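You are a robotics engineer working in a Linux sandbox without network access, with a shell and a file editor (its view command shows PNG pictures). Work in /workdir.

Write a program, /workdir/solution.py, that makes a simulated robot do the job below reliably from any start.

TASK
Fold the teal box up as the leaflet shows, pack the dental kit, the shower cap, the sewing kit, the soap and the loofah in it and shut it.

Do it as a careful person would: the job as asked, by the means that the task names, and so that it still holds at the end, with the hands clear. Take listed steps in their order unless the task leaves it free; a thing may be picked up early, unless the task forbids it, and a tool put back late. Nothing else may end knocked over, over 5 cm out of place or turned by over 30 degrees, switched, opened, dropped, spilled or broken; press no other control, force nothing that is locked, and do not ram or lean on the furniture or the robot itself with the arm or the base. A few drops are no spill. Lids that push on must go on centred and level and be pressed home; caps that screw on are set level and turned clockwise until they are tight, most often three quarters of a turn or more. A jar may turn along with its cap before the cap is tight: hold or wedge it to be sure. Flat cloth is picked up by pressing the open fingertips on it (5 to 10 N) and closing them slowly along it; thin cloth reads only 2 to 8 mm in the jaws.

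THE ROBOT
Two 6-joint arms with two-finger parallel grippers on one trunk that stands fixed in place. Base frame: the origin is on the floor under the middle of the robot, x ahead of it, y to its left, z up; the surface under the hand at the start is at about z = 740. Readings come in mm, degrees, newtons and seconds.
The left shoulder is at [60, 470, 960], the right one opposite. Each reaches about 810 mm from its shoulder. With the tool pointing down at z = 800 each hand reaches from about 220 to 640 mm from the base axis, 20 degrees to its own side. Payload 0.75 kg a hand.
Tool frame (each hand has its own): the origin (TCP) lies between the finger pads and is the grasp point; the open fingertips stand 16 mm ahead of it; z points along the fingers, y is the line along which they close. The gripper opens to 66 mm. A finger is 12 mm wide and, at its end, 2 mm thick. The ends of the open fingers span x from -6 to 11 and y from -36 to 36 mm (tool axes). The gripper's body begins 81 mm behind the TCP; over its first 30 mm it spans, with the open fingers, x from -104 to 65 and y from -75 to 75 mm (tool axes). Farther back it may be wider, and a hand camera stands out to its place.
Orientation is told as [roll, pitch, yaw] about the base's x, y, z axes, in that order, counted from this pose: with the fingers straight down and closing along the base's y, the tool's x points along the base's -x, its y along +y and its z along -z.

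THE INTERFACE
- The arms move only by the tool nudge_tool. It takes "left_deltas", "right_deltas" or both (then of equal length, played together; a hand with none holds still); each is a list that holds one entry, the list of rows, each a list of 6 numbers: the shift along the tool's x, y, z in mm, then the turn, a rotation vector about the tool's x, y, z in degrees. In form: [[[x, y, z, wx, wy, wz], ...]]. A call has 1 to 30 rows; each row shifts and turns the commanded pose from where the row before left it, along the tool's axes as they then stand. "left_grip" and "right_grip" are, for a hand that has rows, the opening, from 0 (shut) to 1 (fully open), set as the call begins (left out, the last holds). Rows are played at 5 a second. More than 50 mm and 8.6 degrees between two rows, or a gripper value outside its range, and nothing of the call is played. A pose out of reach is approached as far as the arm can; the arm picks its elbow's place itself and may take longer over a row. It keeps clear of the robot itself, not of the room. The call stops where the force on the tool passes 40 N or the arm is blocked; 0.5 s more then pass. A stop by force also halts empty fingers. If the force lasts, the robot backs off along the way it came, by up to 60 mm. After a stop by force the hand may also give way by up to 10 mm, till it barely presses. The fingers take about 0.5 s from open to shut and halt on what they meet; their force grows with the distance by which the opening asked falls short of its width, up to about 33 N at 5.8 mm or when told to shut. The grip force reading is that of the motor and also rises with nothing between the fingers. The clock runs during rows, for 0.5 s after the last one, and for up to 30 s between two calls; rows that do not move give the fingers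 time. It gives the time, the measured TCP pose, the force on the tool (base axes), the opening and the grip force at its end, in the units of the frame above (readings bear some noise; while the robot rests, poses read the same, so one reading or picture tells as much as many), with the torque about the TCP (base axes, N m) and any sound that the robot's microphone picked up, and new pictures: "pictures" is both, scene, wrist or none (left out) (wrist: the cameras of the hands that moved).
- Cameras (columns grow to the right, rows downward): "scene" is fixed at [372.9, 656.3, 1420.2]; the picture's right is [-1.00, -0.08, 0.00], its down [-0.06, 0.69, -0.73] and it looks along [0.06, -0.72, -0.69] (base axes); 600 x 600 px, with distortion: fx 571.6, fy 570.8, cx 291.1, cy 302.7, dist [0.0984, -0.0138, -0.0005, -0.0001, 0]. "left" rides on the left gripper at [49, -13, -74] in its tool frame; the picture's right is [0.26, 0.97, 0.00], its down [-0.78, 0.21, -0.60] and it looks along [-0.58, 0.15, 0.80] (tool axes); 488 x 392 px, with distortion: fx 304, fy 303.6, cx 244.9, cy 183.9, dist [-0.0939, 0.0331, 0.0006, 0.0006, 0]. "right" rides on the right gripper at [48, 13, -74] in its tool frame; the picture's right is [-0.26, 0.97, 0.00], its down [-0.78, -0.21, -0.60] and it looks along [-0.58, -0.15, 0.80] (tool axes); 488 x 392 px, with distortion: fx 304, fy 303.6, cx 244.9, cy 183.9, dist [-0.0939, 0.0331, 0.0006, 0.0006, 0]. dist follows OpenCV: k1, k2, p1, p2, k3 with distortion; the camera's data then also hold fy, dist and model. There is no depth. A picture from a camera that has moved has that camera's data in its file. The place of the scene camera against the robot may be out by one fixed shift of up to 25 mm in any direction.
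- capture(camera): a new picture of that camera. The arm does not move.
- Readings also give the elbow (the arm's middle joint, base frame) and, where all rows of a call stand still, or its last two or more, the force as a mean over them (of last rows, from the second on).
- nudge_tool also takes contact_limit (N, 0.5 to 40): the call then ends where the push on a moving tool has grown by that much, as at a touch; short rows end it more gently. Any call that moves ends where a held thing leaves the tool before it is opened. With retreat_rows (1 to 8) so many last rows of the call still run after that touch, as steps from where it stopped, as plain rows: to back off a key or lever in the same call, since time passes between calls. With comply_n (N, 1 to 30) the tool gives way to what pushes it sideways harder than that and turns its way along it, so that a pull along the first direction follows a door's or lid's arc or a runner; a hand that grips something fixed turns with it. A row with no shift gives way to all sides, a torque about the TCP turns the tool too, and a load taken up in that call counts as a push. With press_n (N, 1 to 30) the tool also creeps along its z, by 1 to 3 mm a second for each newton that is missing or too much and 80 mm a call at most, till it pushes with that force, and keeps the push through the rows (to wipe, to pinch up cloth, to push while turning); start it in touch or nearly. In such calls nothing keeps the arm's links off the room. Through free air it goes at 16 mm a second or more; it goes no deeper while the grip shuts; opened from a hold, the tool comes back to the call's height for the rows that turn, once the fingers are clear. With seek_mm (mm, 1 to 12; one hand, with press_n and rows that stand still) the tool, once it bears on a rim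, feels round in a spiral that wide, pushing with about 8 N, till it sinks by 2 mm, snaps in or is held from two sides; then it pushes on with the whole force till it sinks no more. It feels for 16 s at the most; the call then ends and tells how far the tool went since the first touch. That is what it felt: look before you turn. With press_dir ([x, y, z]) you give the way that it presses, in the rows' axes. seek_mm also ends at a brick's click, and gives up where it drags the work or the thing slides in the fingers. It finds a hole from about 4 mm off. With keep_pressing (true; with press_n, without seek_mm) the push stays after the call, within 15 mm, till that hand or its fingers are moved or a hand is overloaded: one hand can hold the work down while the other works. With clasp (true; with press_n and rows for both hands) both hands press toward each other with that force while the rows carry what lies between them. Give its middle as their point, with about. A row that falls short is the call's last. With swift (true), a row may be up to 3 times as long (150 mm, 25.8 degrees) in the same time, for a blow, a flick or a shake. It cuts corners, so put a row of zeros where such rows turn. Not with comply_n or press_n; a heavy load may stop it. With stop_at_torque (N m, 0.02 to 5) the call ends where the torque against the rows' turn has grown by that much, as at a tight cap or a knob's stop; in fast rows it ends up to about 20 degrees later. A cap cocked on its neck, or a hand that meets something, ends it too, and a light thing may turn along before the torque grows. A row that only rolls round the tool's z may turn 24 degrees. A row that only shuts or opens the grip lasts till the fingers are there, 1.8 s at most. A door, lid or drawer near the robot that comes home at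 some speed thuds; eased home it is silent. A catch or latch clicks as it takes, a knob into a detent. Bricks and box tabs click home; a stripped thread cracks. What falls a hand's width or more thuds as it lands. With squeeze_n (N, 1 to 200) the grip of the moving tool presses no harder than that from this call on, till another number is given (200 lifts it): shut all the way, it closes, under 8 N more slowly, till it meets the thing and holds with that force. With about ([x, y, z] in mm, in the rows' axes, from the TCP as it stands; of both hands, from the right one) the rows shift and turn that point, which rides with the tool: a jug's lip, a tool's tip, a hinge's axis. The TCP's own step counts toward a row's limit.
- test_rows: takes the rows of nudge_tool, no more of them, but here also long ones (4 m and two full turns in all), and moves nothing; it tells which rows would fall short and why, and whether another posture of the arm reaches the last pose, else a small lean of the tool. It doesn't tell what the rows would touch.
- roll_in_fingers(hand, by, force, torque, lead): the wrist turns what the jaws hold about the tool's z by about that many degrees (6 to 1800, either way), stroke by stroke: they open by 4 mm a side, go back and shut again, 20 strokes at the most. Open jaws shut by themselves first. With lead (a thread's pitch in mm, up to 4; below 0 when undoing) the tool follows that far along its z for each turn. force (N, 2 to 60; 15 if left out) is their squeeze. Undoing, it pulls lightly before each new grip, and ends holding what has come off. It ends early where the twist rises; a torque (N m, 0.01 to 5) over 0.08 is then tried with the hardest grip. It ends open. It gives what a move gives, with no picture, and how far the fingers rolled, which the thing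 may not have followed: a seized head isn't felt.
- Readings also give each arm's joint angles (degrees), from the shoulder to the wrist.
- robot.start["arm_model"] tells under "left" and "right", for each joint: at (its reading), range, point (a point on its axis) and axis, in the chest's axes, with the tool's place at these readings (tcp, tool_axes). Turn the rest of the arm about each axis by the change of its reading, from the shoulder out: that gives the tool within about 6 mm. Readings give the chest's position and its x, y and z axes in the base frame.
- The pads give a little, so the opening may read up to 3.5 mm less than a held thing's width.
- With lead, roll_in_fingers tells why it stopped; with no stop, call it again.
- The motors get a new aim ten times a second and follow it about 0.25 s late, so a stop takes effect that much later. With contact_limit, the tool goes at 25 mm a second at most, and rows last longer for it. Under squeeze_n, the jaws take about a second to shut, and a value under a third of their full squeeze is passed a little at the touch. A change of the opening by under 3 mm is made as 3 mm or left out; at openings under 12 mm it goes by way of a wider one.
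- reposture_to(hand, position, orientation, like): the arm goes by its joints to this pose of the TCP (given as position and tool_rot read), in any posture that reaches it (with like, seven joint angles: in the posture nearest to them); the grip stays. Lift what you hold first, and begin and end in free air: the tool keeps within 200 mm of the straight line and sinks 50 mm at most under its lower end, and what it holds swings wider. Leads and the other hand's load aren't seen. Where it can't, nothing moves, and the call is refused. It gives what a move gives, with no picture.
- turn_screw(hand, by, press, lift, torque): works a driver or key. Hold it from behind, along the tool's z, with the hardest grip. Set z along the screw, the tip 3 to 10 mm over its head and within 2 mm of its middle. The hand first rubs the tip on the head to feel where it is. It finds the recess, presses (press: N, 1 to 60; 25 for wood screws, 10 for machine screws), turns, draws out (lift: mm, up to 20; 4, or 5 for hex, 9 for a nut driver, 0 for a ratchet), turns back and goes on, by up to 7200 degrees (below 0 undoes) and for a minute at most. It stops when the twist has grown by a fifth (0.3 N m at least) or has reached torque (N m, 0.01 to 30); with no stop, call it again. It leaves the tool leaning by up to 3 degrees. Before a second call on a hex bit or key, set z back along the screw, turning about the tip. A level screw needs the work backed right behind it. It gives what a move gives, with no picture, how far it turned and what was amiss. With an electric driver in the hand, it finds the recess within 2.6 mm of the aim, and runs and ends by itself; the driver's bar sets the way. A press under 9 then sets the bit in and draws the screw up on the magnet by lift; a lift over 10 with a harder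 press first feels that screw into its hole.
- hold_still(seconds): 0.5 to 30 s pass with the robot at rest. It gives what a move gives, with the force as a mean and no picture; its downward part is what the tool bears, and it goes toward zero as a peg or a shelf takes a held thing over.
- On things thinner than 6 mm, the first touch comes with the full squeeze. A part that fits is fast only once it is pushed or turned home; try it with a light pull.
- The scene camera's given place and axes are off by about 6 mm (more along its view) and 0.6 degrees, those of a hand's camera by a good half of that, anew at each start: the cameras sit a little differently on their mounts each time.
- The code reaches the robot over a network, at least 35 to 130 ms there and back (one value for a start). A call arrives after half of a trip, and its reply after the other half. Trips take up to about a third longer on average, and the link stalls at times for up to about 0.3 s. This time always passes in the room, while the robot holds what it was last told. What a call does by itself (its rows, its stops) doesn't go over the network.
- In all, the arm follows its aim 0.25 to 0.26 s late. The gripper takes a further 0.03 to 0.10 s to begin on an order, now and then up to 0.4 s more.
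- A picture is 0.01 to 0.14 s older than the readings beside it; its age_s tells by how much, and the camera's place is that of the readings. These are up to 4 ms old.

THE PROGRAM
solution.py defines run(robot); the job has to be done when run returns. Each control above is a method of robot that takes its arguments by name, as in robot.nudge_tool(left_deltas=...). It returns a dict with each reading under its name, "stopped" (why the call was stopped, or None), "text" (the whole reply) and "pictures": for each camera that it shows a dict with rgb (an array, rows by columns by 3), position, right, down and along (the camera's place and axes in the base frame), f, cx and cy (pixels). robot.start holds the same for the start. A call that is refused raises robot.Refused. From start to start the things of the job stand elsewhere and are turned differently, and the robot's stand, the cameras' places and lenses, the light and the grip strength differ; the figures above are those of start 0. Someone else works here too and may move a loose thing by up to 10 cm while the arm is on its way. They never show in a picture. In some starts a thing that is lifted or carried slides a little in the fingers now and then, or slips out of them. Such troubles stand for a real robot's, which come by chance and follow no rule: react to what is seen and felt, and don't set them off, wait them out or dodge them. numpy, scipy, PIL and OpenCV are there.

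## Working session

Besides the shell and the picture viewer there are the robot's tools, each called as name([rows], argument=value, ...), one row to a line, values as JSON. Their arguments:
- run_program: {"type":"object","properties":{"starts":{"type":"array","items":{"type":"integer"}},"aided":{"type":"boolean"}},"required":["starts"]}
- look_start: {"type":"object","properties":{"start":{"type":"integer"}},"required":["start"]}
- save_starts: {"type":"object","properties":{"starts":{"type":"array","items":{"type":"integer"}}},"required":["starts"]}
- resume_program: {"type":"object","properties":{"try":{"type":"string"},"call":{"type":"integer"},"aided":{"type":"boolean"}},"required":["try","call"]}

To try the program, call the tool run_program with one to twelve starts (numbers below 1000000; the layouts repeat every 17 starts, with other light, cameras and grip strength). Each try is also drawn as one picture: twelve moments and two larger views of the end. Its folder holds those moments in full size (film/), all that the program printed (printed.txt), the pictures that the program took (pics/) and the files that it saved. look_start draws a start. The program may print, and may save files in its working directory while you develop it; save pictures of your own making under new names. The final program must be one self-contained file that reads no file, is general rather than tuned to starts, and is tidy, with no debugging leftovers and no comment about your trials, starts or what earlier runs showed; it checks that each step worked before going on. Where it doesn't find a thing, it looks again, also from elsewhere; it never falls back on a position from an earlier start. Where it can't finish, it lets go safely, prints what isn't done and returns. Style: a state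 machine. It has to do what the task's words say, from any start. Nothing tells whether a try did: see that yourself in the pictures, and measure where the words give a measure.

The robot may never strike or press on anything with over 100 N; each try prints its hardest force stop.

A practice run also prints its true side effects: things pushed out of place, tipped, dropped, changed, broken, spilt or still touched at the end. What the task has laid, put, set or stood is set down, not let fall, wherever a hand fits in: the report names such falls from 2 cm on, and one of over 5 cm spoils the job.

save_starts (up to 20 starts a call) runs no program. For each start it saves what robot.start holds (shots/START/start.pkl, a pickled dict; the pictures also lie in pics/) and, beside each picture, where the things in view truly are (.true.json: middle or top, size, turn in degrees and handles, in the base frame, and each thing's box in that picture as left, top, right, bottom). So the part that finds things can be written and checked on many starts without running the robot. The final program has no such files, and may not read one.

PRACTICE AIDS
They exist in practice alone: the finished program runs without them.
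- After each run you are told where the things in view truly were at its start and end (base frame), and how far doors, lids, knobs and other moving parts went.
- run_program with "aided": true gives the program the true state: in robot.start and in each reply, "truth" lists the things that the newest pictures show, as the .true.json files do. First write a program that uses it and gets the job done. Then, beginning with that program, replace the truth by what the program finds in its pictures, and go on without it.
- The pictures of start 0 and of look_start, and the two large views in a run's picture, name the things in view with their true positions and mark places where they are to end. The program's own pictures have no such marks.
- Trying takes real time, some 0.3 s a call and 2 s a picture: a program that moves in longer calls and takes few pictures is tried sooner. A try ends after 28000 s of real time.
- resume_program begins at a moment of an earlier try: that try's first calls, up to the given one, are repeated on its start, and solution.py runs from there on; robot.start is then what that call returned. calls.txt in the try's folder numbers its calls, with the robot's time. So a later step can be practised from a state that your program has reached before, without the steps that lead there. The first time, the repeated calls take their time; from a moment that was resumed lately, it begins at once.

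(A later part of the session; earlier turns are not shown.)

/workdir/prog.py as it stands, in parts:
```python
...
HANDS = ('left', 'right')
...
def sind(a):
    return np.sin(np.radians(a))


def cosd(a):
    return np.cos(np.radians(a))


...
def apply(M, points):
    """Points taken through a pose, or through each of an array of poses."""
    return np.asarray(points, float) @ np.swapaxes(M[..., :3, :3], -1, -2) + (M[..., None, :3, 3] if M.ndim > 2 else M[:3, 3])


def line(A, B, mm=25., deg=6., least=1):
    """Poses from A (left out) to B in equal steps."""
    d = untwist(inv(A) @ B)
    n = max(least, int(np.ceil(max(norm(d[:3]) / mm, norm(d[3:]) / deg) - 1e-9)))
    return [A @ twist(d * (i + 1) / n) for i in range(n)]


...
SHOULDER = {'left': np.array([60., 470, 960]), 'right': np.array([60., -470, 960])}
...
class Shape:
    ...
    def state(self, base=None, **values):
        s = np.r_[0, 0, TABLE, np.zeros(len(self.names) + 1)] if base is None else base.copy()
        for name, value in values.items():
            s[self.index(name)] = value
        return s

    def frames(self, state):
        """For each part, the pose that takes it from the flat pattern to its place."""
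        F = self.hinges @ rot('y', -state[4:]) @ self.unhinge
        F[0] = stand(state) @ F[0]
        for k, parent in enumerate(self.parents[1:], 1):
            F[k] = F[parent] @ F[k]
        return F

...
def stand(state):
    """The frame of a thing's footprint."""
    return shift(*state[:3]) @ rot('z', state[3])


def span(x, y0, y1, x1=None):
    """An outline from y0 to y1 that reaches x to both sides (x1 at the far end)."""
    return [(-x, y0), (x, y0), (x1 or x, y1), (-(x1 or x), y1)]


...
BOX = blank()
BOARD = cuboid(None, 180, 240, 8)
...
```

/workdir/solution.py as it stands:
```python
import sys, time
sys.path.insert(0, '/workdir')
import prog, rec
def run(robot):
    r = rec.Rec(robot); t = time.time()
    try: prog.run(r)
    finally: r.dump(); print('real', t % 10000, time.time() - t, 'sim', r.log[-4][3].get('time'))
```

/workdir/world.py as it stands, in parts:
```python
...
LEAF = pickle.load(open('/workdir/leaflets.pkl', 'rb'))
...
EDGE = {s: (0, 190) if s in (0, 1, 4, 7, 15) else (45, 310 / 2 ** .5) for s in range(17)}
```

```bash
cd /workdir && cat sk3.py; echo ------; cat runs/053_start7/solution.py; echo -----; cat runs/052_start7/solution.py; echo ------; cat runs/057_start7/solution.py; echo -----; cat runs/058_start7/solution.py; echo ----; cat world.py tv.py t2.py
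```

```text
from sk2 import *
def reset(b, h):
    a = b.arm[h]; r = b.r
    b.take(b.robot.reposture_to(hand=h, position=(np.array(r[h + '_position']) + [0, 0, 10]).tolist(), orientation=r[h + '_tool_rot'])); a.restart()
def solo(variants, hands=HANDS):
    best = max(((min(25, margins(h, K)[:2].min()) - c, h, i) for h in hands for i, (p, K, c) in enumerate(variants)))
    print('solo', best, variants[best[2]][0], margins(best[1], variants[best[2]][1])); return best[1], variants[best[2]][0]
def grip_front(x, roll, f): return pad(FRONT, -3.4, x, 30, 0, roll, 0, MID, f)
def tipped(phi, lift=3): return shift(y=86.6, z=1.5 + lift) @ rot('x', -phi) @ shift(y=-86.6, z=-1.5)
GRIPS = [(x, r, f) for x in (-60, 0, 60) for r in (-45, -30, -15, 0, 15, 30, 45) for f in (1, -1)]
def back(G, d): return G @ shift(z=-d)
def press_home(b, h):
    B = b.box(); F = B @ FRONT
    for v in (0,):
        P = lambda w: pad(F, -4, v, w, 0, 0, 90, MID, 1)
        b.travel(h, P(70), grips={h: 0}); b.to(h, P(55), mm=5)
        for n in (8, 16, 24):
            b.stay(h, 3, load=[0, 0, -n, *MID]); b.show('press%d' % n, h, F)
        b.stay(h, 2, load=[0, 0, 0, *MID]); b.to(h, P(100)); b.show('free', h, F)
def carry2(b, goal):
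    B = b.box()
    h, p = solo([(p, [B @ grip_front(*p), goal @ grip_front(*p)], abs(p[1]) / 8 + abs(p[0]) / 20) for p in GRIPS]); G = grip_front(*p)
    clear(b, OTHER[h]); b.travel(h, B @ back(G, 50), grips={h: 40}); b.to(h, B @ G, mm=12); b.stay(h, 3, grip=0); b.show('pinch', h, B)
    b.to(h, goal @ G, mm=20, deg=4); b.show('carried', h, goal)
    b.stay(h, 2, grip=35); b.to(h, goal @ back(G, 60)); b.show('free', h, goal)
def tip(b, end=50):
    B = b.box()
    h, p = solo([(p, [B @ tipped(a) @ grip_front(*p) for a in (0, 25, 50, 75, 95)], abs(p[1]) / 8 + abs(p[0]) / 20) for p in GRIPS]); G = grip_front(*p)
    clear(b, OTHER[h]); b.travel(h, B @ back(G, 50), grips={h: 40}); b.to(h, B @ G, mm=12); b.stay(h, 3, grip=0); b.show('pinch', h, B)
    for a, z in ((0, 40), (40, 75), (75, 88), (88, 96)):
        b.move({h: [B @ tipped(t) @ G for t in np.linspace(a, z, 2 + (z - a) // 5)[1:]]}); b.show('tip%d' % z, h, B @ tipped(z))
    b.look('scene'); b.stay(h, 5)
    b.move({h: [B @ tipped(t) @ G for t in np.linspace(96, end, 10)[1:]]}); b.show('back', h, B @ tipped(end))
    b.stay(h, 2, grip=45); b.to(h, B @ tipped(end) @ back(G, 60)); b.show('free', h, B @ tipped(end)); b.look('scene')
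    return B, h, G
def lid_frame(b):
    t = b.truth['lid']; return flat(*t['pivot'][:2], atand(t['axis'][1], t['axis'][0])) @ shift(y=-137.6)
def tip(b, goal, h, p, end=52):
    B = b.box(); G = grip_front(*p); d = untwist(inv(B) @ goal)
    at = lambda a: B @ twist(d * np.clip((a - 25) / 55, 0, 1)) @ tipped(a)
    clear(b, OTHER[h]); b.travel(h, B @ back(G, 50), grips={h: 40}); b.to(h, B @ G, mm=12); b.stay(h, 3, grip=0); b.show('pinch', h, B)
    for a, z in ((0, 40), (40, 80), (80, 88), (88, 96)):
        b.move({h: [at(t) @ G for t in np.linspace(a, z, 2 + (z - a) // 4)[1:]]}); b.show('tip%d' % z, h, at(z))
    b.look('scene'); b.stay(h, 5)
    b.move({h: [goal @ tipped(t) @ G for t in np.linspace(96, end, 10)[1:]]}); b.show('back', h, goal @ tipped(end))
    b.stay(h, 2, grip=45); b.to(h, goal @ tipped(end) @ back(G, 60)); b.show('free', h, goal @ tipped(end)); clear(b, h); b.look('scene')
def wing(sx): return shift(97 * sx, 233) @ rot('z', 90 - 90 * sx)
FLAP = shift(0, 300.7) @ rot('z', 90)
LIDPTS = grid((-70, -35, 0, 35, 70), (160, 190, 220, 250, 280))
def flatten(b, h, F, s, flip, L=43.3, roll=16):
    z0, c = get_under(b, h, F, L, s, flip); R = F[:3, :3]; fl = np.array([flip, flip, 1])
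    work(b, h, [pad(F, (L - 2) * cosd(t) + 1.5 * sind(t), 12.5 * s, z0 + L * sind(t), min(15, t), -roll * s, 10 * s, c, flip) for t in (12, 18, 25, 35, 45, 55)], R @ [-8, 0, 0], c * fl, mm=4, deg=4); b.show('th55', h, F)
    c = (0, 33, 16); r = L - 12
    for ts, f in (((78,), (-5, 0, -1)), ((95, 115), (-6, 0, -3)), ((130, 145), (-4, 0, -6)), ((160, 170, 176), (-1, 0, -9))):
        work(b, h, [arc(F, r, t, s, flip) for t in ts], R @ f, c * fl, mm=6, deg=4); b.show('arc%d' % ts[-1], h, F)
    b.stay(h, 10); b.show('held', h, F)
    work(b, h, [arc(F, r, t, s, flip) for t in (150, 125, 100, 80)], [0, 0, 0], mm=10)
    b.to(h, shift(z=55) @ b.arm[h].aim); b.show('free', h, F)
def do_lid_part(b, F, vs):
    h, (v, s, f), H = choose(lid_frame(b), side_variants(F, 43.3, vs), LIDPTS, [((0, 100), (103, 28))])
    clear(b, h); hold(b, OTHER[h], H, 20); flatten(b, h, lid_frame(b) @ F @ shift(y=v), s, f); unhold(b, OTHER[h]); clear(b, h)
def do_lid_part(b, F, vs):
    h, (v, s, f), H = choose(lid_frame(b), side_variants(F, 43.3, vs), LIDPTS, WALLS)
    clear(b, h); hold(b, OTHER[h], H, 20); flatten(b, h, lid_frame(b) @ F @ shift(y=v), s, f); unhold(b, OTHER[h]); clear(b, h)
def on_lid(bw, lc, s=163.1, d=0): return shift(0, 86.5 + 51.1 * cosd(bw) + s * cosd(bw + lc) + d * sind(bw + lc), 1.5 + 51.1 * sind(bw) + s * sind(bw + lc) - d * cosd(bw + lc))
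def flap_grip(bw, lc, lean, x, f, w=16): return on_lid(bw, lc) @ rot('x', lean) @ pad(rot('z', 90), 0, -x, w, point=MID, flip=f)
RAISE = [(0, 0, 0), (15, 5, 10), (30, 10, 20), (45, 14, 30), (60, 16, 40), (75, 18, 45), (90, 20, 50)]
def raise_lid(b):
    var = [((x, f), [flap_grip(*k, x, f) for k in RAISE], abs(x) / 30, None) for x in (-50, 0, 50) for f in (1, -1)]
    h, (x, f), H = choose(b.box(), var, grid((-40, 0, 40), (-50, -20, 10)), WALLS + [((0, -83), (100, 5))])
    clear(b, h); hold(b, OTHER[h], H, 15); B = b.box()
    b.travel(h, B @ flap_grip(0, 0, 0, x, f, 60), grips={h: 40}); b.to(h, B @ flap_grip(0, 0, 0, x, f), mm=12); b.stay(h, 3, grip=0); b.show('pinch', h, B)
    for k in RAISE[1:]:
        b.to(h, B @ flap_grip(*k, x, f), mm=15, deg=4); b.show('up', h, B)
    b.look('scene')
    b.to(h, *[B @ flap_grip(*k, x, f) for k in ((70, 14, 48), (50, 8, 50))], mm=15, deg=4); b.show('back', h, B)
    b.stay(h, 2, grip=50); b.to(h, B @ flap_grip(50, 8, 50, x, f, 70)); b.show('free', h, B)
    unhold(b, OTHER[h]); clear(b, h)
def closer(bw, lc, x, f, lean): return on_lid(bw, lc, 145, 1.5) @ pad(rot('z', 90), 0, -x, 0, lean, flip=f)
CLOSE = [(35, 0, 45), (55, 5, 35), (75, 10, 25), (90, 18, 20), (90, 30, 20), (90, 42, 20), (90, 52, 20)]
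def close_lid(b):
    var = [((x, f), [closer(bw, lc, x, f, l) for bw, lc, l in CLOSE], abs(x) / 30, None) for x in (-50, 0, 50) for f in (1, -1)]
    B = b.box(); h = 'left'; g = 'right'
    H = B @ shift(0, -25, 5) @ rot('x', 40) @ rot('z', 90) @ rigid([0, 0, 16], DOWN)
    x, f = max(((margins(h, B @ np.array(v[1]), H).min() - v[2], v[0]) for v in var))[1]; print(x, f, margins(g, [H]))
    clear(b, h); hold(b, g, H, 15); B = b.box()
    b.travel(h, B @ closer(35, 0, x, f, 45), grips={h: 66}, rise=230)
    for bw, lc, l in CLOSE[1:]:
        b.to(h, B @ closer(bw, lc, x, f, l), mm=15, deg=4); b.show('close', h, B)
    b.look('scene'); b.stay(g, 2, load=[0, 0, 0, *MID]); b.to(g, back(H, 130)); b.save('half')
    for lc in (52, 60, 68, 74, 80, 85, 90):
        b.to(h, B @ closer(90, lc, x, f, 10), mm=8, deg=4); b.show('close%d' % lc, h, B)
    for n in (6, 14):
        b.stay(h, 4, load=[0, 0, -n, 0, 33 * f, 16]); b.show('press', h, B)
    b.look('scene')
    b.to(h, B @ closer(90, 80, x, f, 10), load=[0, 0, 0, *MID], mm=8); b.show('off', h, B)
    b.to(h, B @ closer(90, 40, x, f, 10)); b.show('off', h, B); b.look('scene')
def poke(P, x, lean, roll, yaw): return P @ shift(x) @ rot('x', -lean) @ rot('y', roll) @ rot('z', yaw) @ rigid([0, 0, 16], DOWN)
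def on_flap(bw, lc, r=9): return on_lid(bw, lc, 163.1 + 1.5 - .15 * r, -r)
RAISE = [(0, 0), (4, 6), (15, 14), (30, 18), (45, 22), (60, 24), (75, 25), (90, 25)]
def raise_lid(b):
    var = [((x, r, y), [poke(on_flap(*k), x, 35, r, y) for k in RAISE], abs(x) / 30 + abs(r) / 10, None) for x in (-50, 0, 50) for r in (-25, 0, 25) for y in (90, 270)]
    h, (x, r, y), H = choose(b.box(), var, grid((-40, 0, 40), (-50, -20, 10)), WALLS + [((0, -83), (100, 5))])
    clear(b, h); hold(b, OTHER[h], H, 15); B = b.box(); P = lambda *k: B @ poke(on_flap(*k), x, 35, r, y)
    b.travel(h, B @ shift(y=12) @ inv(B) @ P(0, 0), grips={h: 0})
    def f(a, n, t): return B[:3, :3] @ [0, -n * cosd(a) - t * sind(a), -n * sind(a) + t * cosd(a)]
    work(b, h, [P(0, 0)], f(0, 4, 0), mm=4); b.show('touch', h, B)
    for k in RAISE[1:]:
        work(b, h, [P(*k)], f(sum(k), 3.5, 1.3), mm=12, deg=4); b.show('up', h, B)
    b.look('scene')
    work(b, h, [P(75, 18), P(60, 10), P(45, 5), B @ poke(on_lid(45, 5, 200), x, 35, r, y)], [0, 0, 0], mm=20); b.show('back', h, B)
    unhold(b, OTHER[h]); clear(b, h)
CLOSE = [(20, 0, 195, 50), (20, 0, 145, 50), (40, 0, 145, 50), (60, 5, 145, 45), (75, 10, 145, 45), (90, 18, 145, 45), (90, 30, 145, 45), (90, 42, 145, 45), (90, 52, 145, 45), (90, 90, 145, 45)]
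def close_lid(b):
    def C(bw, lc, s, l, x, r, y): return poke(on_lid(bw, lc, s, 1.5), x, l, r, y)
    B = b.box(); h = 'left'; g = 'right'
    H = B @ shift(30, -5, 5) @ rot('x', 40) @ rot('z', 90) @ rigid([0, 0, 16], DOWN)
    o = max(((min(25, margins(h, [B @ C(*k, *o) for k in CLOSE]).min(), margins(h, [B @ C(*k, *o) for k in CLOSE[:-1]], H).min()) - abs(o[0]) / 30 - abs(o[1]) / 10, o) for o in itertools.product((-50, 0, 50), (-25, 0, 25), (90, 270)))); print(o); o = o[1]
    clear(b, h); hold(b, g, H, 15); B = b.box()
    b.travel(h, B @ C(*CLOSE[0], *o), grips={h: 0}, rise=200)
    for k in CLOSE[1:-1]:
        b.to(h, B @ C(*k, *o), mm=15, deg=4); b.show('close', h, B)
    b.look('scene'); b.stay(g, 2, load=[0, 0, 0, *MID]); b.to(g, shift(z=6) @ back(H, 10), shift(z=15) @ back(H, 130)); b.save('half')
    for lc in (52, 60, 68, 74, 80, 85, 90):
        b.to(h, B @ C(90, lc, 145, 45, *o), mm=8, deg=4); b.show('close%d' % lc, h, B)
    for n in (6, 14):
        b.stay(h, 4, load=[0, 0, -n, *MID]); b.show('press', h, B)
    b.look('scene')
    b.to(h, B @ C(90, 80, 145, 45, *o), load=[0, 0, 0, *MID], mm=8); b.show('off', h, B)
    b.to(h, B @ C(90, 30, 145, 45, *o)); b.show('off', h, B); b.look('scene')
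LIFT = [(0, 0, 0), (12, 4, 3), (25, 8, 8), (38, 11, 15), (50, 13, 22)]
def raise_lid(b):
    var = [((x, f), [flap_grip(*k, x, f) for k in LIFT], abs(x) / 30, None) for x in (-50, 0, 50) for f in (1, -1)]
    h, (x, f), H = choose(b.box(), var, grid((-40, 0, 40), (-50, -20, 10)), WALLS + [((0, -83), (100, 5))])
    clear(b, h); hold(b, OTHER[h], H, 15); B = b.box()
    b.travel(h, B @ flap_grip(0, 0, 0, x, f, 60), grips={h: 40}); b.to(h, B @ flap_grip(0, 0, 0, x, f), mm=12); b.stay(h, 3, grip=0); b.show('pinch', h, B)
    for k in LIFT[1:]:
        b.to(h, B @ flap_grip(*k, x, f), mm=15, deg=4); b.show('up', h, B)
    b.to(h, *[B @ flap_grip(*k, x, f) for k in ((38, 8, 22), (26, 3, 22))], mm=15, deg=4); b.show('back', h, B)
    b.stay(h, 2, grip=50); b.to(h, B @ flap_grip(26, 3, 22, x, f, 70)); b.show('free', h, B)
    unhold(b, OTHER[h]); clear(b, h)
CLOSE[:2] = [(12, 0, 195, 55), (12, 0, 145, 55)]
del CLOSE[-2]
def ear_at(sx, sy, t, f, w=38, r=40): return shift(101.5 * sx, 83 * sy) @ rot('z', t * sx * sy) @ pad(np.eye(4), 0, r * sy, w, point=MID, flip=f)
def ear2(b, sx, sy, start, top=168):
    var = [((f,), [ear_at(sx, sy, t, f) for t in np.linspace(start, top, 7)], 0, (np.array([101.5 * sx, 83 * sy]), (0, 0))) for f in (1, -1)]
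    h, (f,), H = choose(b.box(), var, grid((-50, 0, 50), (-50, 0, 50, 170)), WALLS + [((0, -83), (100, 5))])
    clear(b, h); hold(b, OTHER[h], H, 15); B = b.box()
    b.travel(h, B @ ear_at(sx, sy, start, f, 65), grips={h: 30}); b.to(h, B @ ear_at(sx, sy, start, f), mm=12); b.show('at', h, B)
    b.stay(h, 3, grip=0); b.show('pinch', h, B)
    for ts in ((start, 130), (130, 150), (150, top)):
        b.move({h: [B @ ear_at(sx, sy, t, f) for t in np.linspace(*ts, 6)[1:]]}); b.show('twist%d' % ts[1], h, B)
    b.stay(h, 10); b.show('hld', h, B)
    b.move({h: [B @ ear_at(sx, sy, t, f) for t in np.linspace(top, 92, 9)[1:]]}); b.show('back', h, B)
    b.stay(h, 2, grip=30); b.to(h, B @ ear_at(sx, sy, 92, f, 90)); b.show('free', h, B)
    unhold(b, OTHER[h]); clear(b, h)
def wing_grip(a, sx, f, up=0): return shift(0, 86.5, 1.5) @ rot('x', a) @ shift(95 * sx, 150, 28) @ rot('x', -a * .6) @ pad(np.eye(4), 0, 0, up - 8, point=MID, flip=f)
def raise_lid(b):
    var = [((sx, f), [wing_grip(a, sx, f) for a in (0, 20, 40, 60)], 0, None) for sx in (-1, 1) for f in (1, -1)]
    h, (sx, f), H = choose(b.box(), var, grid((-40, 0, 40), (-50, -20, 10)), WALLS + [((0, -83), (100, 5))])
    clear(b, h); hold(b, OTHER[h], H, 15); B = b.box()
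    b.travel(h, B @ wing_grip(0, sx, f, 40), grips={h: 40}); b.to(h, B @ wing_grip(0, sx, f), mm=12); b.stay(h, 3, grip=0); b.show('pinch', h, B)
    for a in (12, 24, 36, 48, 60):
        b.to(h, B @ wing_grip(a, sx, f), mm=15, deg=4); b.show('up', h, B)
    b.to(h, *[B @ wing_grip(a, sx, f) for a in (45, 30)], mm=15, deg=4); b.show('back', h, B)
    b.stay(h, 2, grip=40); b.to(h, B @ wing_grip(30, sx, f, 70)); b.show('free', h, B)
    unhold(b, OTHER[h]); clear(b, h)
CLOSE[:] = [(10, 0, 200, 58), (10, 0, 135, 58), (40, 0, 135, 52), (60, 5, 135, 45), (75, 10, 135, 45), (90, 18, 140, 45), (90, 30, 145, 45), (90, 42, 145, 45), (90, 90, 145, 45)]
def close_lid(b):
    def C(bw, lc, s, l, x, r, y): return poke(on_lid(bw, lc, s, 1.5), x, l, r, y)
    B = b.box(); h = 'left'; g = 'right'
    H = B @ shift(-82, -84, 55) @ rot('y', -45) @ rot('z', 270) @ rigid([0, 0, 16], DOWN); print(margins(g, [H]), H[:3, 0])
    o = max(((min(25, margins(h, [B @ C(*k, *o) for k in CLOSE], H).min()) - abs(o[0]) / 30 - abs(o[1]) / 10, o) for o in itertools.product((-30, 0, 30), (-25, 0, 25), (90, 270)))); print(o); o = o[1]
    clear(b, h); hold(b, g, H, 15); B = b.box()
    b.travel(h, B @ C(*CLOSE[0], *o), grips={h: 0}, rise=200)
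    for k in CLOSE[1:-1]:
        b.to(h, B @ C(*k, *o), mm=15, deg=4); b.show('close', h, B)
    for lc in (52, 60):
        b.to(h, B @ C(90, lc, 145, 45, *o), mm=8, deg=4); b.show('close%d' % lc, h, B)
    b.look('scene'); b.stay(g, 2, load=[0, 0, 0, *MID]); b.to(g, shift(z=6) @ back(H, 10), shift(z=15) @ back(H, 80)); b.save('half')
    for lc in (68, 74, 80, 85, 90):
        b.to(h, B @ C(90, lc, 145, 45, *o), mm=8, deg=4); b.show('close%d' % lc, h, B)
    for n in (6, 14):
        b.stay(h, 4, load=[0, 0, -n, *MID]); b.show('press', h, B)
    b.look('scene')
    b.to(h, B @ C(90, 80, 145, 45, *o), load=[0, 0, 0, *MID], mm=8); b.show('off', h, B)
    b.to(h, B @ C(90, 30, 145, 45, *o)); b.show('off', h, B); b.look('scene')
------
import sys; sys.path.insert(0, '/workdir')
from sk3 import *
def run(robot):
    quiet()
    b = Dev(robot, state=pickle.load(open('/workdir/runs/048_start7/over.pkl', 'rb'))); b.calls = 176
    b.take(robot.nudge_tool(left_deltas=[[[0, 0, -25, 0, 0, 0]] * 3])); reset(b, 'left'); reset(b, 'right')
    clear(b, 'left'); h = 'right'
    B = b.box(); F = B @ FRONT
    def fine(tag):
        a = [b.truth[k]['now'] for k in ('front wall', 'wall top', 'inner wall')]; c = np.cumsum(a); L = np.array([51.1, 6.8, 52.8])
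        print('   ', tag, a, 'tab y %.2f z %.2f' % (-86.5 - L @ cosd(c), 1.5 + L @ sind(c)), [b.truth[k]['now'] for k in ('left side', 'right side', 'left front ear', 'right front ear')], 'inner wall' in b.now)
    def do(*a, **k):
        try: b.to(*a, **k)
        except Blocked: pass
    P = lambda w, lean=0, v=0: pad(F, -3.4, v, w, lean, 0, 0, MID, 1)
    b.travel(h, P(70), grips={h: 40}); do(h, P(6), mm=10); b.show('at', h, F); fine('')
    for g in (12, 0):
        do(h, P(6), least=5, grip=g); b.show('pinch', h, F); fine('')
    for lean in (-3, -6, -9):
        do(h, P(6, lean), least=3); b.show('lean', h, F); fine('')
    do(h, P(6, 0), least=3); b.show('lean', h, F); fine('')
    do(h, P(6, 0), least=3, grip=30); b.show('open', h, F); fine('')
    do(h, P(70)); b.show('free', h, F); fine('')
    F = b.box() @ FRONT
    Q = lambda u, w, v=0: pad(F, u, v, w, 0, 0, 90, MID, 1)
    b.travel(h, Q(-5, 70), grips={h: 0}); b.to(h, Q(-5, 55), mm=5); b.show('on', h, F); fine('')
    for n in (6, 12, 18, 24):
        do(h, Q(-5, 55), least=4, load=[0, 0, -n, *MID]); b.show('press%d' % n, h, F); fine('')
    do(h, Q(-5, 65), load=[0, 0, 0, *MID], mm=5); b.show('off', h, F); fine('')
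    do(h, Q(-5, 100)); b.show('free', h, F); fine(''); b.save('home')
-----
import sys; sys.path.insert(0, '/workdir')
from sk3 import *
def run(robot):
    quiet()
    b = Dev(robot, state=pickle.load(open('/workdir/runs/048_start7/over.pkl', 'rb'))); b.calls = 176
    b.take(robot.nudge_tool(left_deltas=[[[0, 0, -25, 0, 0, 0]] * 3])); reset(b, 'left'); reset(b, 'right')
    clear(b, 'left'); h = 'right'
    B = b.box(); F = B @ FRONT
    def fine(tag):
        a = [b.truth[k]['now'] for k in ('front wall', 'wall top', 'inner wall')]; c = np.cumsum(a); L = np.array([51.1, 6.8, 52.8])
        print('   ', tag, a, 'tab y %.2f z %.2f' % (-86.5 - L @ cosd(c), 1.5 + L @ sind(c)), [b.truth[k]['now'] for k in ('left side', 'right side', 'left front ear', 'right front ear')], 'inner wall' in b.now)
    def do(*a, **k):
        try: b.to(*a, **k)
        except Blocked: pass
    P = lambda w, lean=0, v=0: pad(F, -3.4, v, w, lean, 0, 0, MID, 1)
    b.travel(h, P(70), grips={h: 40}); do(h, P(6), mm=10); b.show('at', h, F); fine('')
    for g in (12, 0):
        do(h, P(6), least=5, grip=g); b.show('pinch', h, F); fine('')
    for lean in (-3, -6, -9):
        do(h, P(6, lean), least=3); b.show('lean', h, F); fine('')
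    do(h, P(6, 0), least=3); b.show('lean', h, F); fine('')
    do(h, P(6, 0), least=3, grip=30); b.show('open', h, F); fine('')
    do(h, P(70)); b.show('free', h, F); fine('')
    b.travel('left', B @ shift(0, -45, 40) @ rot('x', -40) @ rot('z', 90) @ rigid([0, 0, 0], DOWN), grips={'left': 66}) if False else None
    clear(b, h)
    b.travel('left', B @ shift(20, -35, 35) @ rot('x', -35) @ rot('z', 90) @ rigid([0, 0, 0], DOWN), grips={'left': 66}); b.look('left'); fine('seen')
------
import sys; sys.path.insert(0, '/workdir')
from sk3 import *
def run(robot):
    quiet()
    b = Dev(robot, state=pickle.load(open('/workdir/runs/055_start7/flap.pkl', 'rb')))
    carry2(b, flat(390, 25, 10)); clear(b, 'right'); b.look('scene')
    ear2(b, 1, 1, 76); ear2(b, -1, 1, 76); b.save('ears')
    raise_lid(b); b.save('raised'); b.look('scene')
    close_lid(b)
-----
import sys; sys.path.insert(0, '/workdir')
from sk3 import *
def run(robot):
    quiet()
    b = Dev(robot, state=pickle.load(open('/workdir/runs/057_start7/raised.pkl', 'rb')))
    close_lid(b)
----
import pickle
LEAF = pickle.load(open('/workdir/leaflets.pkl', 'rb'))
BOARD = {0: (359,-322,85), 1: (309,-355,158), 2: (530,-71,-25), 3: (545,-130,-136), 4: (501,-302,-2), 5: (542,-89,-137), 6: (501,-42,142), 7: (425,-362,101), 8: (530,-60,-54), 9: (540,5,-68), 10: (580,-50,31), 11: (560,-110,-139), 12: (580,55,133), 13: (595,-5,-32), 14: (545,-10,-19), 15: (475,-355,-118), 16: (551,-56,-68)}
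BOX = {0: (330,3,-4), 1: (349,67,-27), 4: (421,94,26), 7: (379,50,11), 15: (381,82,17), 2: (274,194,43), 3: (317,129,52), 5: (270,149,43), 6: (290,231,44), 8: (287,174,38), 9: (312,274,55), 10: (301,294,48), 11: (308,230,29), 12: (296,210,80), 13: (307,138,56), 14: (302,229,54), 16: (304,206,80)}
EDGE = {s: (0, 190) if s in (0, 1, 4, 7, 15) else (45, 310 / 2 ** .5) for s in range(17)}
from prog import *
import pickle, time
from PIL import Image
np.set_printoptions(precision=1, suppress=True, linewidth=200)
class A:
    def __init__(s, h, r):
        s.reported = rigid(r[h + '_position'], Rotation.from_euler('xyz', r[h + '_tool_rot'], degrees=True).as_matrix()) @ DOWN; s.q = ik(h, s.reported)
def start_views(n):
    r = pickle.load(open(f'/workdir/shots/{n}/start.pkl', 'rb'))
    return [View(c, p, None if c == 'scene' else A(c, r)) for c, p in r['pictures'].items()]
def draw(S, v, things, verdict=False):
    im = v.rgb.astype(np.uint8).copy(); pose = S.pose(v)
    if verdict is not False: w = v.painted(verdict)[1]; im[w > 0] = (0, 255, 0); im[w == 0] //= 3
    for shape, st in things:
        F = shape.frames(st); n, out = shape.silhouette(F, pose[:3, 3])
        for u in v.project(pose, shape.rim_points(F)[n]):
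            if abs(u).max() < 1e4: cv2.circle(im, (int(u[0] * 8 + .5), int(u[1] * 8 + .5)), 7, (255, 0, 0), -1, cv2.LINE_AA, 3)
    return im
def tile(ims, cols=4, k=1., out='/workdir/v/a.png'):
    h, w = int(392 * k), int(488 * k); W = np.zeros((h * -(-len(ims) // cols), w * cols, 3), np.uint8)
    for i, im in enumerate(ims):
        s = min(h / im.shape[0], w / im.shape[1]); im = cv2.resize(im, None, fx=s, fy=s, interpolation=cv2.INTER_AREA)[:h, :w]
        W[i // cols * h:i // cols * h + im.shape[0], i % cols * w:i % cols * w + im.shape[1]] = im
    Image.fromarray(W).save(out)
if __name__ == '__main__':
    from world import BOX as BX, LEAF
    ims = []
    for n in range(17):
        V = start_views(n); S = Sight(); t = time.time()
        l, sc = S.find_leaflet(V, np.array([650, 50, TABLE, -90.]), 560, 90); t1 = time.time()
        b, sb = S.find(BOX, V, BOX.state(x=380, y=50), 330, 180, 22)
        print(n, l[[0, 1, 3]] - LEAF[n], round(sc, 2), '%.1fs' % (t1 - t), b[[0, 1, 3]] - BX[n], round(sb, 2), '%.1fs' % (time.time() - t1))
        ims.append(draw(S, [v for v in V if v.camera == 'scene'][0], [(BOX, b)], BOX.paint))
    tile(ims, 6, .65)
from tv import *
from rec import load
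import sys
def views_of(d):
    L=load(d); V=[]; truth={}
    for l in L:
        r=l[3]
        if 'left_position' in r: last=r
        V+=[View(c,p,None if c=='scene' else A(c,last)) for c,p in r['pictures'].items()]
        truth.update({t['name']:t for t in r.get('truth') or []})
    return V,truth
if __name__=='__main__':
  ims=[]
  for n in sys.argv[1:]:
    V,T=views_of(n); S=Sight(); t=time.time(); b=T['teal box']
    s,sc=S.find(BOX,V,BOX.state(x=380,y=50),330,180,22); print(s[:4],sc,b['centre'],b['yaw'])
    for k in (3,4,5,7):
        S=Sight(); t=time.time()
        W=V[:3*k]; W=[v for v in W[:-1] if v.camera!='scene']+W[-1:]
        st,sp,m=S.fit(BOX,W,s,BOX.state(x=30,y=30,z=0,yaw=5),(40,30,20,14,10,7,5,3,3),True)
        print(n,k,st[:4],sp[:4],m,'%.1fs'%(time.time()-t),*S.errors.values())
    ims+=[draw(S,v,[(BOX,st)]) for v in W]
  tile(ims,6,.62)
```

View /workdir/start0/pics/000_scene.png

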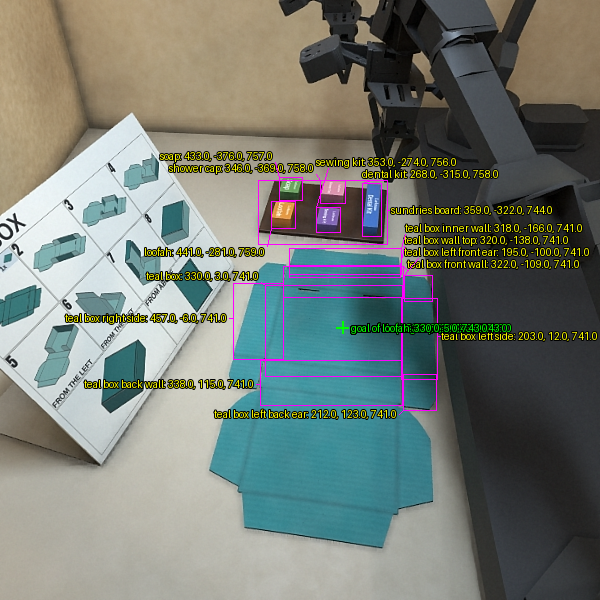

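```bash
cd /workdir && cat an10.py; nproc; free -g; ls runs | tail -12; cat runs/057_start7/out.txt | cut -c1-220 | tail -50
```

```text
from dev import *
from world import *
from an2 import half
import time
I=np.eye(4); MID=(0,0,16)
def flat(g,z=TABLE): g=np.asarray(g,float); return shift(g[...,0],g[...,1],z)@rot('z',g[...,2])
def edge_keys(F,L,v,s,f): return [pad(F,L+6,v,0,7,3*s,-10*s,(-6*s,33,16),f),pad(F,L-2,v+12*s,3,7,-16*s,10*s,(6*s,33,16),f)]
def side_op(F,L,vs):
    r=L-13
    return [(edge_keys(F,L,v,s,f)+[pad(F,1.5,v+6*s,r,8,-16*s,0,flip=f),pad(F,-r,v+6*s,8,25,-16*s,0,flip=f)],apply(F,[L,v,0]),F[:3,0]) for v in vs for s in (1,-1) for f in (1,-1)]
def ear_op(sx,sy):
    F=rot('z',90-90*sx)
    return [([pad(F,x,y*sy*sx,14,8,r,20*sx*sy,flip=f) for x,y in ((125,122),(67,100),(76,62))],None,None) for r in (-20,-10,0,10,20) for f in (1,-1)]
FF=rot('z',-90)@shift(86.5); FB=rot('z',90)@shift(86.5)
def grid(xs,ys): return [(x,y) for x in xs for y in ys]
base=grid((-60,-30,0,30,60),(-60,-30,0,30,60))
ops={}
for sx in (1,-1):
    ops['side%+d'%sx]=(side_op(rot('z',90-90*sx)@shift(101.5),51.5,(-45,0,45)),[p for p in base+grid((-60,-30,0,30,60),(-110,110)) if p[0]*sx>=-30],'flat')
    ops['wing%+d'%sx]=(side_op(shift(y=233)@rot('z',90-90*sx)@shift(97),43.3,(-20,20)),[(x,y+219) for x,y in base if x*sx>=-30],'lid')
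    for sy in (1,-1): ops['ear%+d%+d'%(sx,sy)]=(ear_op(sx,sy),grid((-50,0,50),(-170,-110,-50,0,50,110,170)),'sides')
ops['front']=([(edge_keys(FF,107.7,v,s,f)+[pad(FF,0,v,42,15,-16*s,0,flip=f)],apply(FF,[107,v,0]),FF[:3,0]) for v in (-25,0,25) for s in (1,-1) for f in (1,-1)],[p for p in base if p[1]<=60],'sides')
ops['roll']=([([pad(FF,u,v,w,0,r,0,(0,-34,16),f) for u,w in ((60,75),(-39,44))],None,None) for v in (-30,0,30) for r in (-20,-10,0,10,20) for f in (1,-1)],base+grid((-50,0,50),(110,170)),'sides')
ops['back']=([(edge_keys(FB,257.5,v,s,f)+[pad(FB,170,v,170,15,-16*s,0,flip=f),pad(FB,0,v,240,8,-16*s,0,flip=f)],apply(FB,[257,v,0]),FB[:3,0]) for v in (-50,0,50) for s in (1,-1) for f in (1,-1)],base,'tray')
ops['flap']=(side_op(rot('z',90)@shift(300.7),43.3,(-45,0,45)),[(x,y+219) for x,y in base if y>=-30],'lid2')
out=np.array([(m*x,y) for m in (1,-1) for x,y in half],float)
def dense(P): return np.concatenate([np.linspace(a,b,int(norm(b-a)/25)+2) for a,b in zip(P[:-1],P[1:])])
out=np.r_[dense(out[:len(half)]),dense(out[len(half):])]
inn=out.copy(); inn[:,0]=np.where(inn[:,1]<140,np.clip(inn[:,0],-104,104),inn[:,0])
tray=inn.copy(); tray[:,1]=np.maximum(tray[:,1],-89); lid=inn.copy(); lid[:,1]=np.maximum(lid[:,1],55); lid2=lid.copy(); lid2[:,0]=np.clip(lid2[:,0],-104,104)
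FOOT={k:np.c_[v,0*v[:,0]] for k,v in dict(flat=out,sides=inn,tray=tray,lid=lid,lid2=lid2).items()}
def rect_gap(P,g,half):
    d=abs(apply(inv(flat(g)),P)[...,:2])-half; return norm(np.maximum(d,0))+np.minimum(d.max(-1),0)
G=np.array(list(itertools.product(range(200,561,20),range(-200,341,20),range(-30,101,10))),float); B=flat(G)
def one(h,M):
    return np.minimum(reach_margin(h,M)+10,deck_margin(apply(M,HAND_BALLS[:,:3]),HAND_BALLS[:,3]))
def solve(name,idx):
    var,pts,foot=ops[name]; K=np.array([v[0] for v in var])
    H=[(p,az,t,y) for p in pts for az,t in [(0,0)]+[(a,t) for a in range(0,360,45) for t in (20,35)] for y in ((0,90,180,270) if t<30 else (0,180))]
    HM=np.array([shift(*p,3)@rot('z',az)@rot('y',t)@rot('z',y)@rigid([0,0,16],DOWN) for p,az,t,y in H])
    hb=apply(HM,HAND_BALLS[:,:3]); r=HAND_BALLS[:,3]
    pair=np.array([np.min([arms_margin((apply(k,HAND_BALLS[:,:3]),r),(hb,r)) for k in v],0) for v in K])
    if foot in('sides','tray','flat'):
        low=hb[...,2]-r-58; gap=np.maximum(abs(abs(hb[...,0])-101.5)-r,np.maximum(low,abs(hb[...,1])-(143 if 'ear' in name else 90)-r))
        if foot=='tray': gap=np.minimum(gap,np.maximum(abs(hb[...,1]+83)-5-r,low))
        gap[:,[0,1,8,10,11,18]]+=25
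        pair=np.minimum(pair,gap.min(1)+10)
    for i,v in enumerate(var):
        if v[1] is not None:
            d=HM[:,:3,3]-v[1]; pair[i][abs(d[:,0]*v[2][1]-d[:,1]*v[2][0])>75]=-99
    use=pair.max(0)>=10; HM=HM[use]; pair=pair[:,use]
    best=np.full(len(G),-99.)
    for h in HANDS:
        w=np.full((len(G),len(K)),-99.); w[idx]=one(h,B[idx,None,None]@K).min(-1)
        for i in np.where(w.max(1)>=10)[0]:
            M=B[i]@HM; near=norm(M[:,:3,3]-HAND*M[:,:3,2]-SHOULDER[OTHER[h]])<596
            if not near.any(): continue
            best[i]=max(best[i],np.minimum(np.minimum(w[i][:,None],one(OTHER[h],M[near])),pair[:,near]).max())
    return best
def free(s,foot):
    P=apply(B,FOOT[foot]); a,e=EDGE[s]; c=apply(B,[[0,219 if 'lid' in foot else 0,0]])[:,0]
    m=np.minimum(rect_gap(P,BOARD[s],(90,120)).min(1),rect_gap(P,LEAF[s],(210,96)).min(1))
    return np.minimum(m,c[:,0]*cosd(a)+c[:,1]*sind(a)-e-60)
if __name__=='__main__':
    FR={f:np.array([free(s,f) for s in range(17)]) for f in FOOT}; res={}
    for name in ops:
        t=time.time(); f=ops[name][2]; ok=FR[f].max(0)>=15
        if name=='back': ok&=apply(B,FOOT[f])[...,0].min(1)>180
        res[name]=solve(name,np.where(ok)[0])
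        print(name,'%.0fs'%(time.time()-t),[int(((res[name]>=12)&(FR[f][s]>=15)).sum()) for s in range(17)],flush=True)
    pickle.dump((res,FR),open('plan.pkl','wb'))
2
               total        used        free      shared  buff/cache   available
Mem:               3           0           3           0           0           3
Swap:              0           0           0
053_start7
054_start7
055_start7
056_start7
057_start7
058_start7
059_start0
059_start11
059_start12
059_start16
059_start2
059_start9
   arrive l [ 1.3 -2.4  2.9] [-0.4 -0.6 -8. ]
at l [-58.6  76.9  38.3] [-65.7 106.   37.7] e [ 0.2 -1.  -0. ] F [ 1 -1  2] g 30.0 0.1 393,15,741/8/0 lbe=76 rs=91 iw=90 wt=89 ls=89 rbe=92 lfe=90 llw=98
pinch l [-61.   92.9  37. ] [-61.6  95.4  36.9] e [ 1.1  1.6 -1.1] F [-2  4  6] g 2.5 21.7 393,15,741/8/0 lbe=81 rs=91 iw=90 wt=89 ls=90 rbe=92 lfe=90 llw=98
twist130 l [-70.7  59.7  36.7] [-69.4  61.3  36.7] e [ 0.5  3.3 -1.3] F [-5 14  4] g 2.0 21.0 393,15,741/8/0 lbe=132 rs=91 iw=90 ls=91 wt=89 rbe=92 lfe=90 llw=98
twist150 l [-81.   51.1  36.8] [-79.3  52.1  36.8] e [ 1.2  3.3 -1.2] F [-4 12  3] g 2.0 21.1 393,15,741/8/0 lbe=150 ls=92 rs=91 iw=90 wt=89 rbe=92 lfe=90 llw=98
twist168 l [-88.3  47.8  37.2] [-85.4  48.6  37.2] e [ 6.1  4.4 -0.8] F [ 3 -5  0] g 3.0 21.1 393,15,741/8/0 lbe=159 ls=90 rs=91 iw=90 wt=89 rbe=92 lfe=90 llw=98
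hld l [-88.4  47.9  37.2] [-85.5  48.7  37.2] e [ 6.   4.4 -0.8] F [ 3 -5  0] g 3.0 21.1 393,15,741/8/0 lbe=159 ls=90 rs=91 iw=90 wt=89 rbe=92 lfe=90 llw=98
back l [-60.7  81.4  36.7] [-60.6  83.4  36.7] e [ 0.6  0.8 -1.3] F [ 1 -5 -1] g 2.0 21.1 393,14,741/8/0 lbe=96 rs=91 iw=90 wt=89 ls=90 rbe=92 lfe=90 llw=98
free l [-59.4  66.8  89. ] [-58.5  96.8  88.7] e [ 2.3  0.3 -1.1] F [ 0  0 -4] g 30.0 0.1 393,14,741/8/0 rs=91 iw=90 wt=89 lbe=92 ls=90 rbe=92 lfe=90 llw=98
   arrive l [-0.8  1.6 -3.2] [ -1.7   1.8 -11. ]
saved ears call 319
choose left (-1, -1) ((0, -20), 0, 0, 270) margin 22
   arrive l [-0.8  0.1 -0. ] [-0.8  0.2 -7.7]
   arrive r [-0.4 -3.3 -5.8] [ -2.6  -7.5 -15.5]
hold r [  1.9 -17.8   4. ] [  1.9 -17.8   4. ] e [2.7 2.8 1. ] F [ 5  4 22] g 0.0 16.4 393,13,741/8/0 iw=90 wt=89 lfe=90 rs=91 ls=90 rbe=92 lbe=92 lf=97
   arrive l [ 0.9 -2.2 -0.4] [-0.   0.1 -7.7]
pinch l [-94.9 237.2  20.8] [-97.1 237.2  20.8] e [-1.1  0.8 -0.7] F [-5  2 16] g 2.2 21.1 393,13,741/7/0 llw=93 iw=90 wt=89 lfe=90 rs=91 ls=90 lf=97 rbe=92
up l [-95.5 229.9  50.6] [-97.5 229.9  50.6] e [-1.6  2.  -1.5] F [-1  1 -9] g 2.0 20.9 393,14,741/7/0 llw=90 iw=90 wt=89 lfe=90 rs=91 l=1 ls=90 lf=97 rbe=92
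up l [-95.3 215.3  78.2] [-97.3 215.3  78.2] e [-1.4  1.9 -1.9] F [-4  7 -2] g 2.0 20.5 394,14,741/7/0 llw=90 iw=90 wt=89 lfe=90 rs=91 l=4 ls=90 lf=97 rbe=92
up l [-95.1 195.3 103.3] [-97.1 195.3 103.2] e [-1.3  2.1 -1.3] F [-4  7 -4] g 2.0 20.5 394,14,741/7/0 llw=90 iw=90 wt=89 lfe=90 rs=91 l=3 ls=90 lf=97 rbe=92
up l [-94.9 170.8 122.5] [-96.9 170.9 122.5] e [-1.2  2.3 -1.6] F [-5  7 -4] g 2.0 21.0 394,14,741/7/0 llw=90 iw=90 wt=89 lfe=90 rs=91 l=2 ls=90 lf=97 bw=48
up l [-94.9 144.1 136.3] [-96.9 144.1 136.3] e [-1.   3.7 -1.7] F [-2  9 -5] g 2.0 20.8 394,14,741/7/0 llw=90 iw=90 wt=89 lfe=90 rs=91 l=1 ls=90 lf=97 bw=60
back l [-95.3 202.1  95.5] [-97.3 202.1  95.5] e [-1.5 -1.7  2.6] F [ 1 -7 -1] g 2.0 21.5 394,14,741/7/0 llw=90 iw=90 wt=89 lfe=90 rs=91 l=8 ls=90 lf=97 rbe=92
free l [-74.7 191.1 162.2] [-114.7  191.   161.5] e [-0.   1.8  0.5] F [ 1  0 -4] g 40.0 0.0 394,14,741/7/0 iw=90 wt=89 lfe=90 rs=91 ls=90 rbe=92 lbe=92 llw=90 bw=15
   arrive l [-1.2  1.2  1. ] [-1.   2.4 -7.3]
saved raised call 337
(np.float64(-2.666666666666667), (-50, 0, 90))
   arrive l [ 0.2  0.2 -1.5] [ 0.3  1.2 -8.2]
   arrive r [-0.5 -1.  -1.2] [-2.3 -4.2 -9.7]
hold r [32.7 -3.7  9.7] [32.7 -3.7  9.7] e [3.7 2.9 4.5] F [-7 -5 23] g 0.0 16.3 395,16,741/7/0 rs=91 iw=90 fw=89 wt=89 rbe=92 lf=97 bw=15 ls=90 lbe=92 llw=90 l=-1 rlw=96
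   arrive l [ 2.9 -1.5  1. ] [ 0.1  1.  -6.7]
close l [-49.2 269.4  32.8] [-49.2 269.4  32.8] e [ 0.6 -0.4  0.2] F [-3  1  4] g 0.0 16.5 395,16,741/7/0 lf=97 rs=91 iw=90 l=-1 fw=89 wt=89 llw=90 rbe=92 bw=19 ls=90 lbe=92 rlw=96
close l [-50.9 231.1 120.8] [-50.9 231.1 120.8] e [-1.1  1.2  0.6] F [-1  1 -6] g 0.0 16.4 395,16,741/7/0 lf=97 rs=91 iw=90 fw=89 l=4 wt=89 llw=90 rbe=92 bw=41 ls=90 lbe=92 rlw=96
close l [-50.9 173.5 168.8] [-50.9 173.5 168.8] e [-1.1  3.2  1.1] F [ 1  1 -5] g 0.0 16.3 395,16,741/7/0 lf=97 rs=91 iw=90 fw=89 wt=89 l=9 llw=90 rbe=92 bw=60 ls=90 lbe=92 rlw=96
close l [-49.7 116.4 184.9] [-49.7 116.4 184.9] e [-0.   3.5 -0.5] F [-4  5  0] g 0.0 16.2 395,16,741/7/0 lf=97 rs=91 iw=90 fw=89 l=9 wt=89 llw=90 rbe=92 bw=78 ls=90 lbe=92 rlw=96
close l [-49.7  48.3 188.4] [-49.7  48.3 188.4] e [0.1 3.8 2.1] F [-2  5  1] g 0.0 16.5 395,16,741/7/0 lf=97 rs=91 iw=90 fw=89 wt=89 l=19 llw=90 rbe=92 bw=91 rlw=96 ls=90 lbe=92
close l [-48.   19.6 180.7] [-48.   19.6 180.7] e [1.7 4.4 1.6] F [-4  8  1] g 0.0 16.5 395,16,741/7/0 lf=81 rs=91 iw=90 fw=89 wt=89 l=30 llw=90 rbe=92 bw=91 rlw=96 ls=90 lbe=92
close l [-39.5  -2.4 175.2] [-39.5  -2.4 175.2] e [10.   7.3 13.5] F [-7 21 14] g 0.0 16.2 404,8,741/12/0 lf=72 iw=90 rs=91 fw=89 wt=89 l=34 llw=90 rbe=95 bw=91 rlw=96 ls=90 lbe=95
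saved half call 354
close52 l [-50.3 -24.5 147.7] [-50.3 -24.5 147.7] e [-0.5  2.5  4.5] F [-3  6  2] g 0.0 16.3 461,-138,741/37/0 l=16 lf=79 llw=90 rlw=96 bw=55 rbe=93 lbe=92 rs=91 ls=90
close60 l [-49.4 -36.3 131.4] [-49.4 -36.3 131.4] e [0.4 2.2 4.9] F [-4  7  2] g 0.0 16.4 461,-138,741/37/0 l=16 lf=79 llw=90 rlw=96 bw=56 rbe=93 lbe=92 rs=91 ls=90
close68 l [-49.1 -46.5 114.2] [-49.1 -46.5 114.2] e [0.7 1.1 5.7] F [-3  6  3] g 0.0 16.4 461,-138,741/37/0 l=19 llw=90 lf=79 rlw=96 bw=57 rbe=93 lbe=92 rs=91 ls=90
close74 l [-48.4 -51.6  99.8] [-48.4 -51.6  99.8] e [1.4 1.1 5.6] F [-3  6  3] g 0.0 16.9 461,-138,741/36/0 l=19 llw=90 rlw=96 bw=57 lf=79 lbe=92 rbe=93 rs=91 ls=90
close80 l [-47.7 -55.3  84.6] [-47.7 -55.3  84.6] e [2.1 0.8 5.2] F [-2  7  3] g 0.0 16.7 461,-138,741/36/0 l=18 llw=90 bw=58 rlw=96 lbe=92 lf=79 rbe=93 rs=91 ls=90
close85 l [-47.7 -56.7  72.6] [-47.7 -56.7  72.6] e [2.  1.3 5.7] F [-3  6  4] g 0.0 16.0 461,-138,741/36/0 l=17 bw=58 llw=90 lbe=92 rlw=96 lf=79 rbe=93 rs=91 ls=90
close90 l [-47.3 -58.1  60.4] [-47.3 -58.1  60.4] e [2.5 0.7 6.1] F [-3  6  3] g 0.0 16.7 462,-138,742/36/0 l=17 bw=58 lbe=92 llw=90 rlw=96 lf=79 rbe=93 rs=91 ls=90
press l [-48.3 -56.   51.6] [-48.3 -56.   51.6] e [ 1.4  2.5 -2.5] F [-1  3  3] g 0.0 16.5 462,-138,741/36/0 bw=57 l=17 lbe=92 rlw=96 llw=90 lf=79 rbe=93 rs=91 ls=90
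press l [-50.7 -51.4  38.9] [-50.7 -51.4  38.9] e [ -0.8   6.9 -15. ] F [0 0 2] g 0.0 16.1 462,-138,741/36/0 bw=56 l=16 lbe=92 rlw=96 llw=90 rbe=93 lf=79 rs=91 ls=90
off l [-50.7 -51.9  78.7] [-50.7 -51.9  78.7] e [-0.8  4.2 -0.6] F [ 1 -3 -5] g 0.0 16.4 465,-138,743/35/1 l=16 llw=90 bw=57 lbe=92 rlw=96 lf=79 rbe=93 rs=91 ls=90 wt=89
off l [-50.5  17.3 181.5] [-50.5  17.3 181.5] e [-0.7  2.1  2.4] F [ 4 -7 -3] g 0.0 16.2 466,-138,741/34/0 lf=79 l=15 bw=47 rlw=96 rbe=93 lbe=92 llw=90 rs=91 ls=90 wt=89
```

```bash
cd /workdir && cat > lay.py <<'E'
from prog import *
from world import BOX as BX, BOARD as BD, LEAF, EDGE
from PIL import Image
K=.33
def px(p): p=np.asarray(p,float); return np.int32(np.stack([(650-p[...,1])*K,(950-p[...,0])*K],-1))
def canvas(n):
    im=np.full((int(1000*K),int(1300*K),3),255,np.uint8)
    cv2.line(im,tuple(map(int,px([172,-700]))),tuple(map(int,px([172,700]))),(0,0,0),1)
    a,d=EDGE[n]; c=np.array([cosd(a),sind(a)])*d; t=np.array([-sind(a),cosd(a)])*900
    cv2.line(im,tuple(map(int,px(c-t))),tuple(map(int,px(c+t))),(200,120,0),1)
    for h in HANDS: cv2.circle(im,tuple(map(int,px(SHOULDER[h][:2]))),int(590*K),(200,200,255),1)
    L=stand(np.array([*LEAF[n][:2],0,LEAF[n][2]])); cv2.polylines(im,[px(apply(L,np.c_[span(210,-96.5,96.5),np.zeros(4)])[:,:2])],True,(0,0,255))
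    cv2.polylines(im,[px(apply(L,[[-210,53,0],[210,53,0]])[:,:2])],True,(0,0,255))
    shape(im,BOARD,BOARD.state(x=BD[n][0],y=BD[n][1],yaw=BD[n][2]),(120,60,0))
    cv2.putText(im,str(n),(5,20),0,.6,(0,0,0)); return im
def shape(im,S,st,col):
    for F,o in zip(S.frames(st),S.outlines): cv2.polylines(im,[px(apply(F,np.c_[o,np.zeros(len(o))])[:,:2])],True,col)
def save(ims,cols=4,out='v/a.png'):
    while len(ims)%cols: ims.append(ims[0]*0+255)
    Image.fromarray(np.vstack([np.hstack(ims[i:i+cols]) for i in range(0,len(ims),cols)])).save(out)
if __name__=='__main__':
    ims=[]
    for n in range(17):
        im=canvas(n); shape(im,BOX,BOX.state(x=BX[n][0],y=BX[n][1],yaw=BX[n][2]),(0,150,150)); ims.append(im)
    save(ims)
E
python3 lay.py
```

```text
(no output)
```

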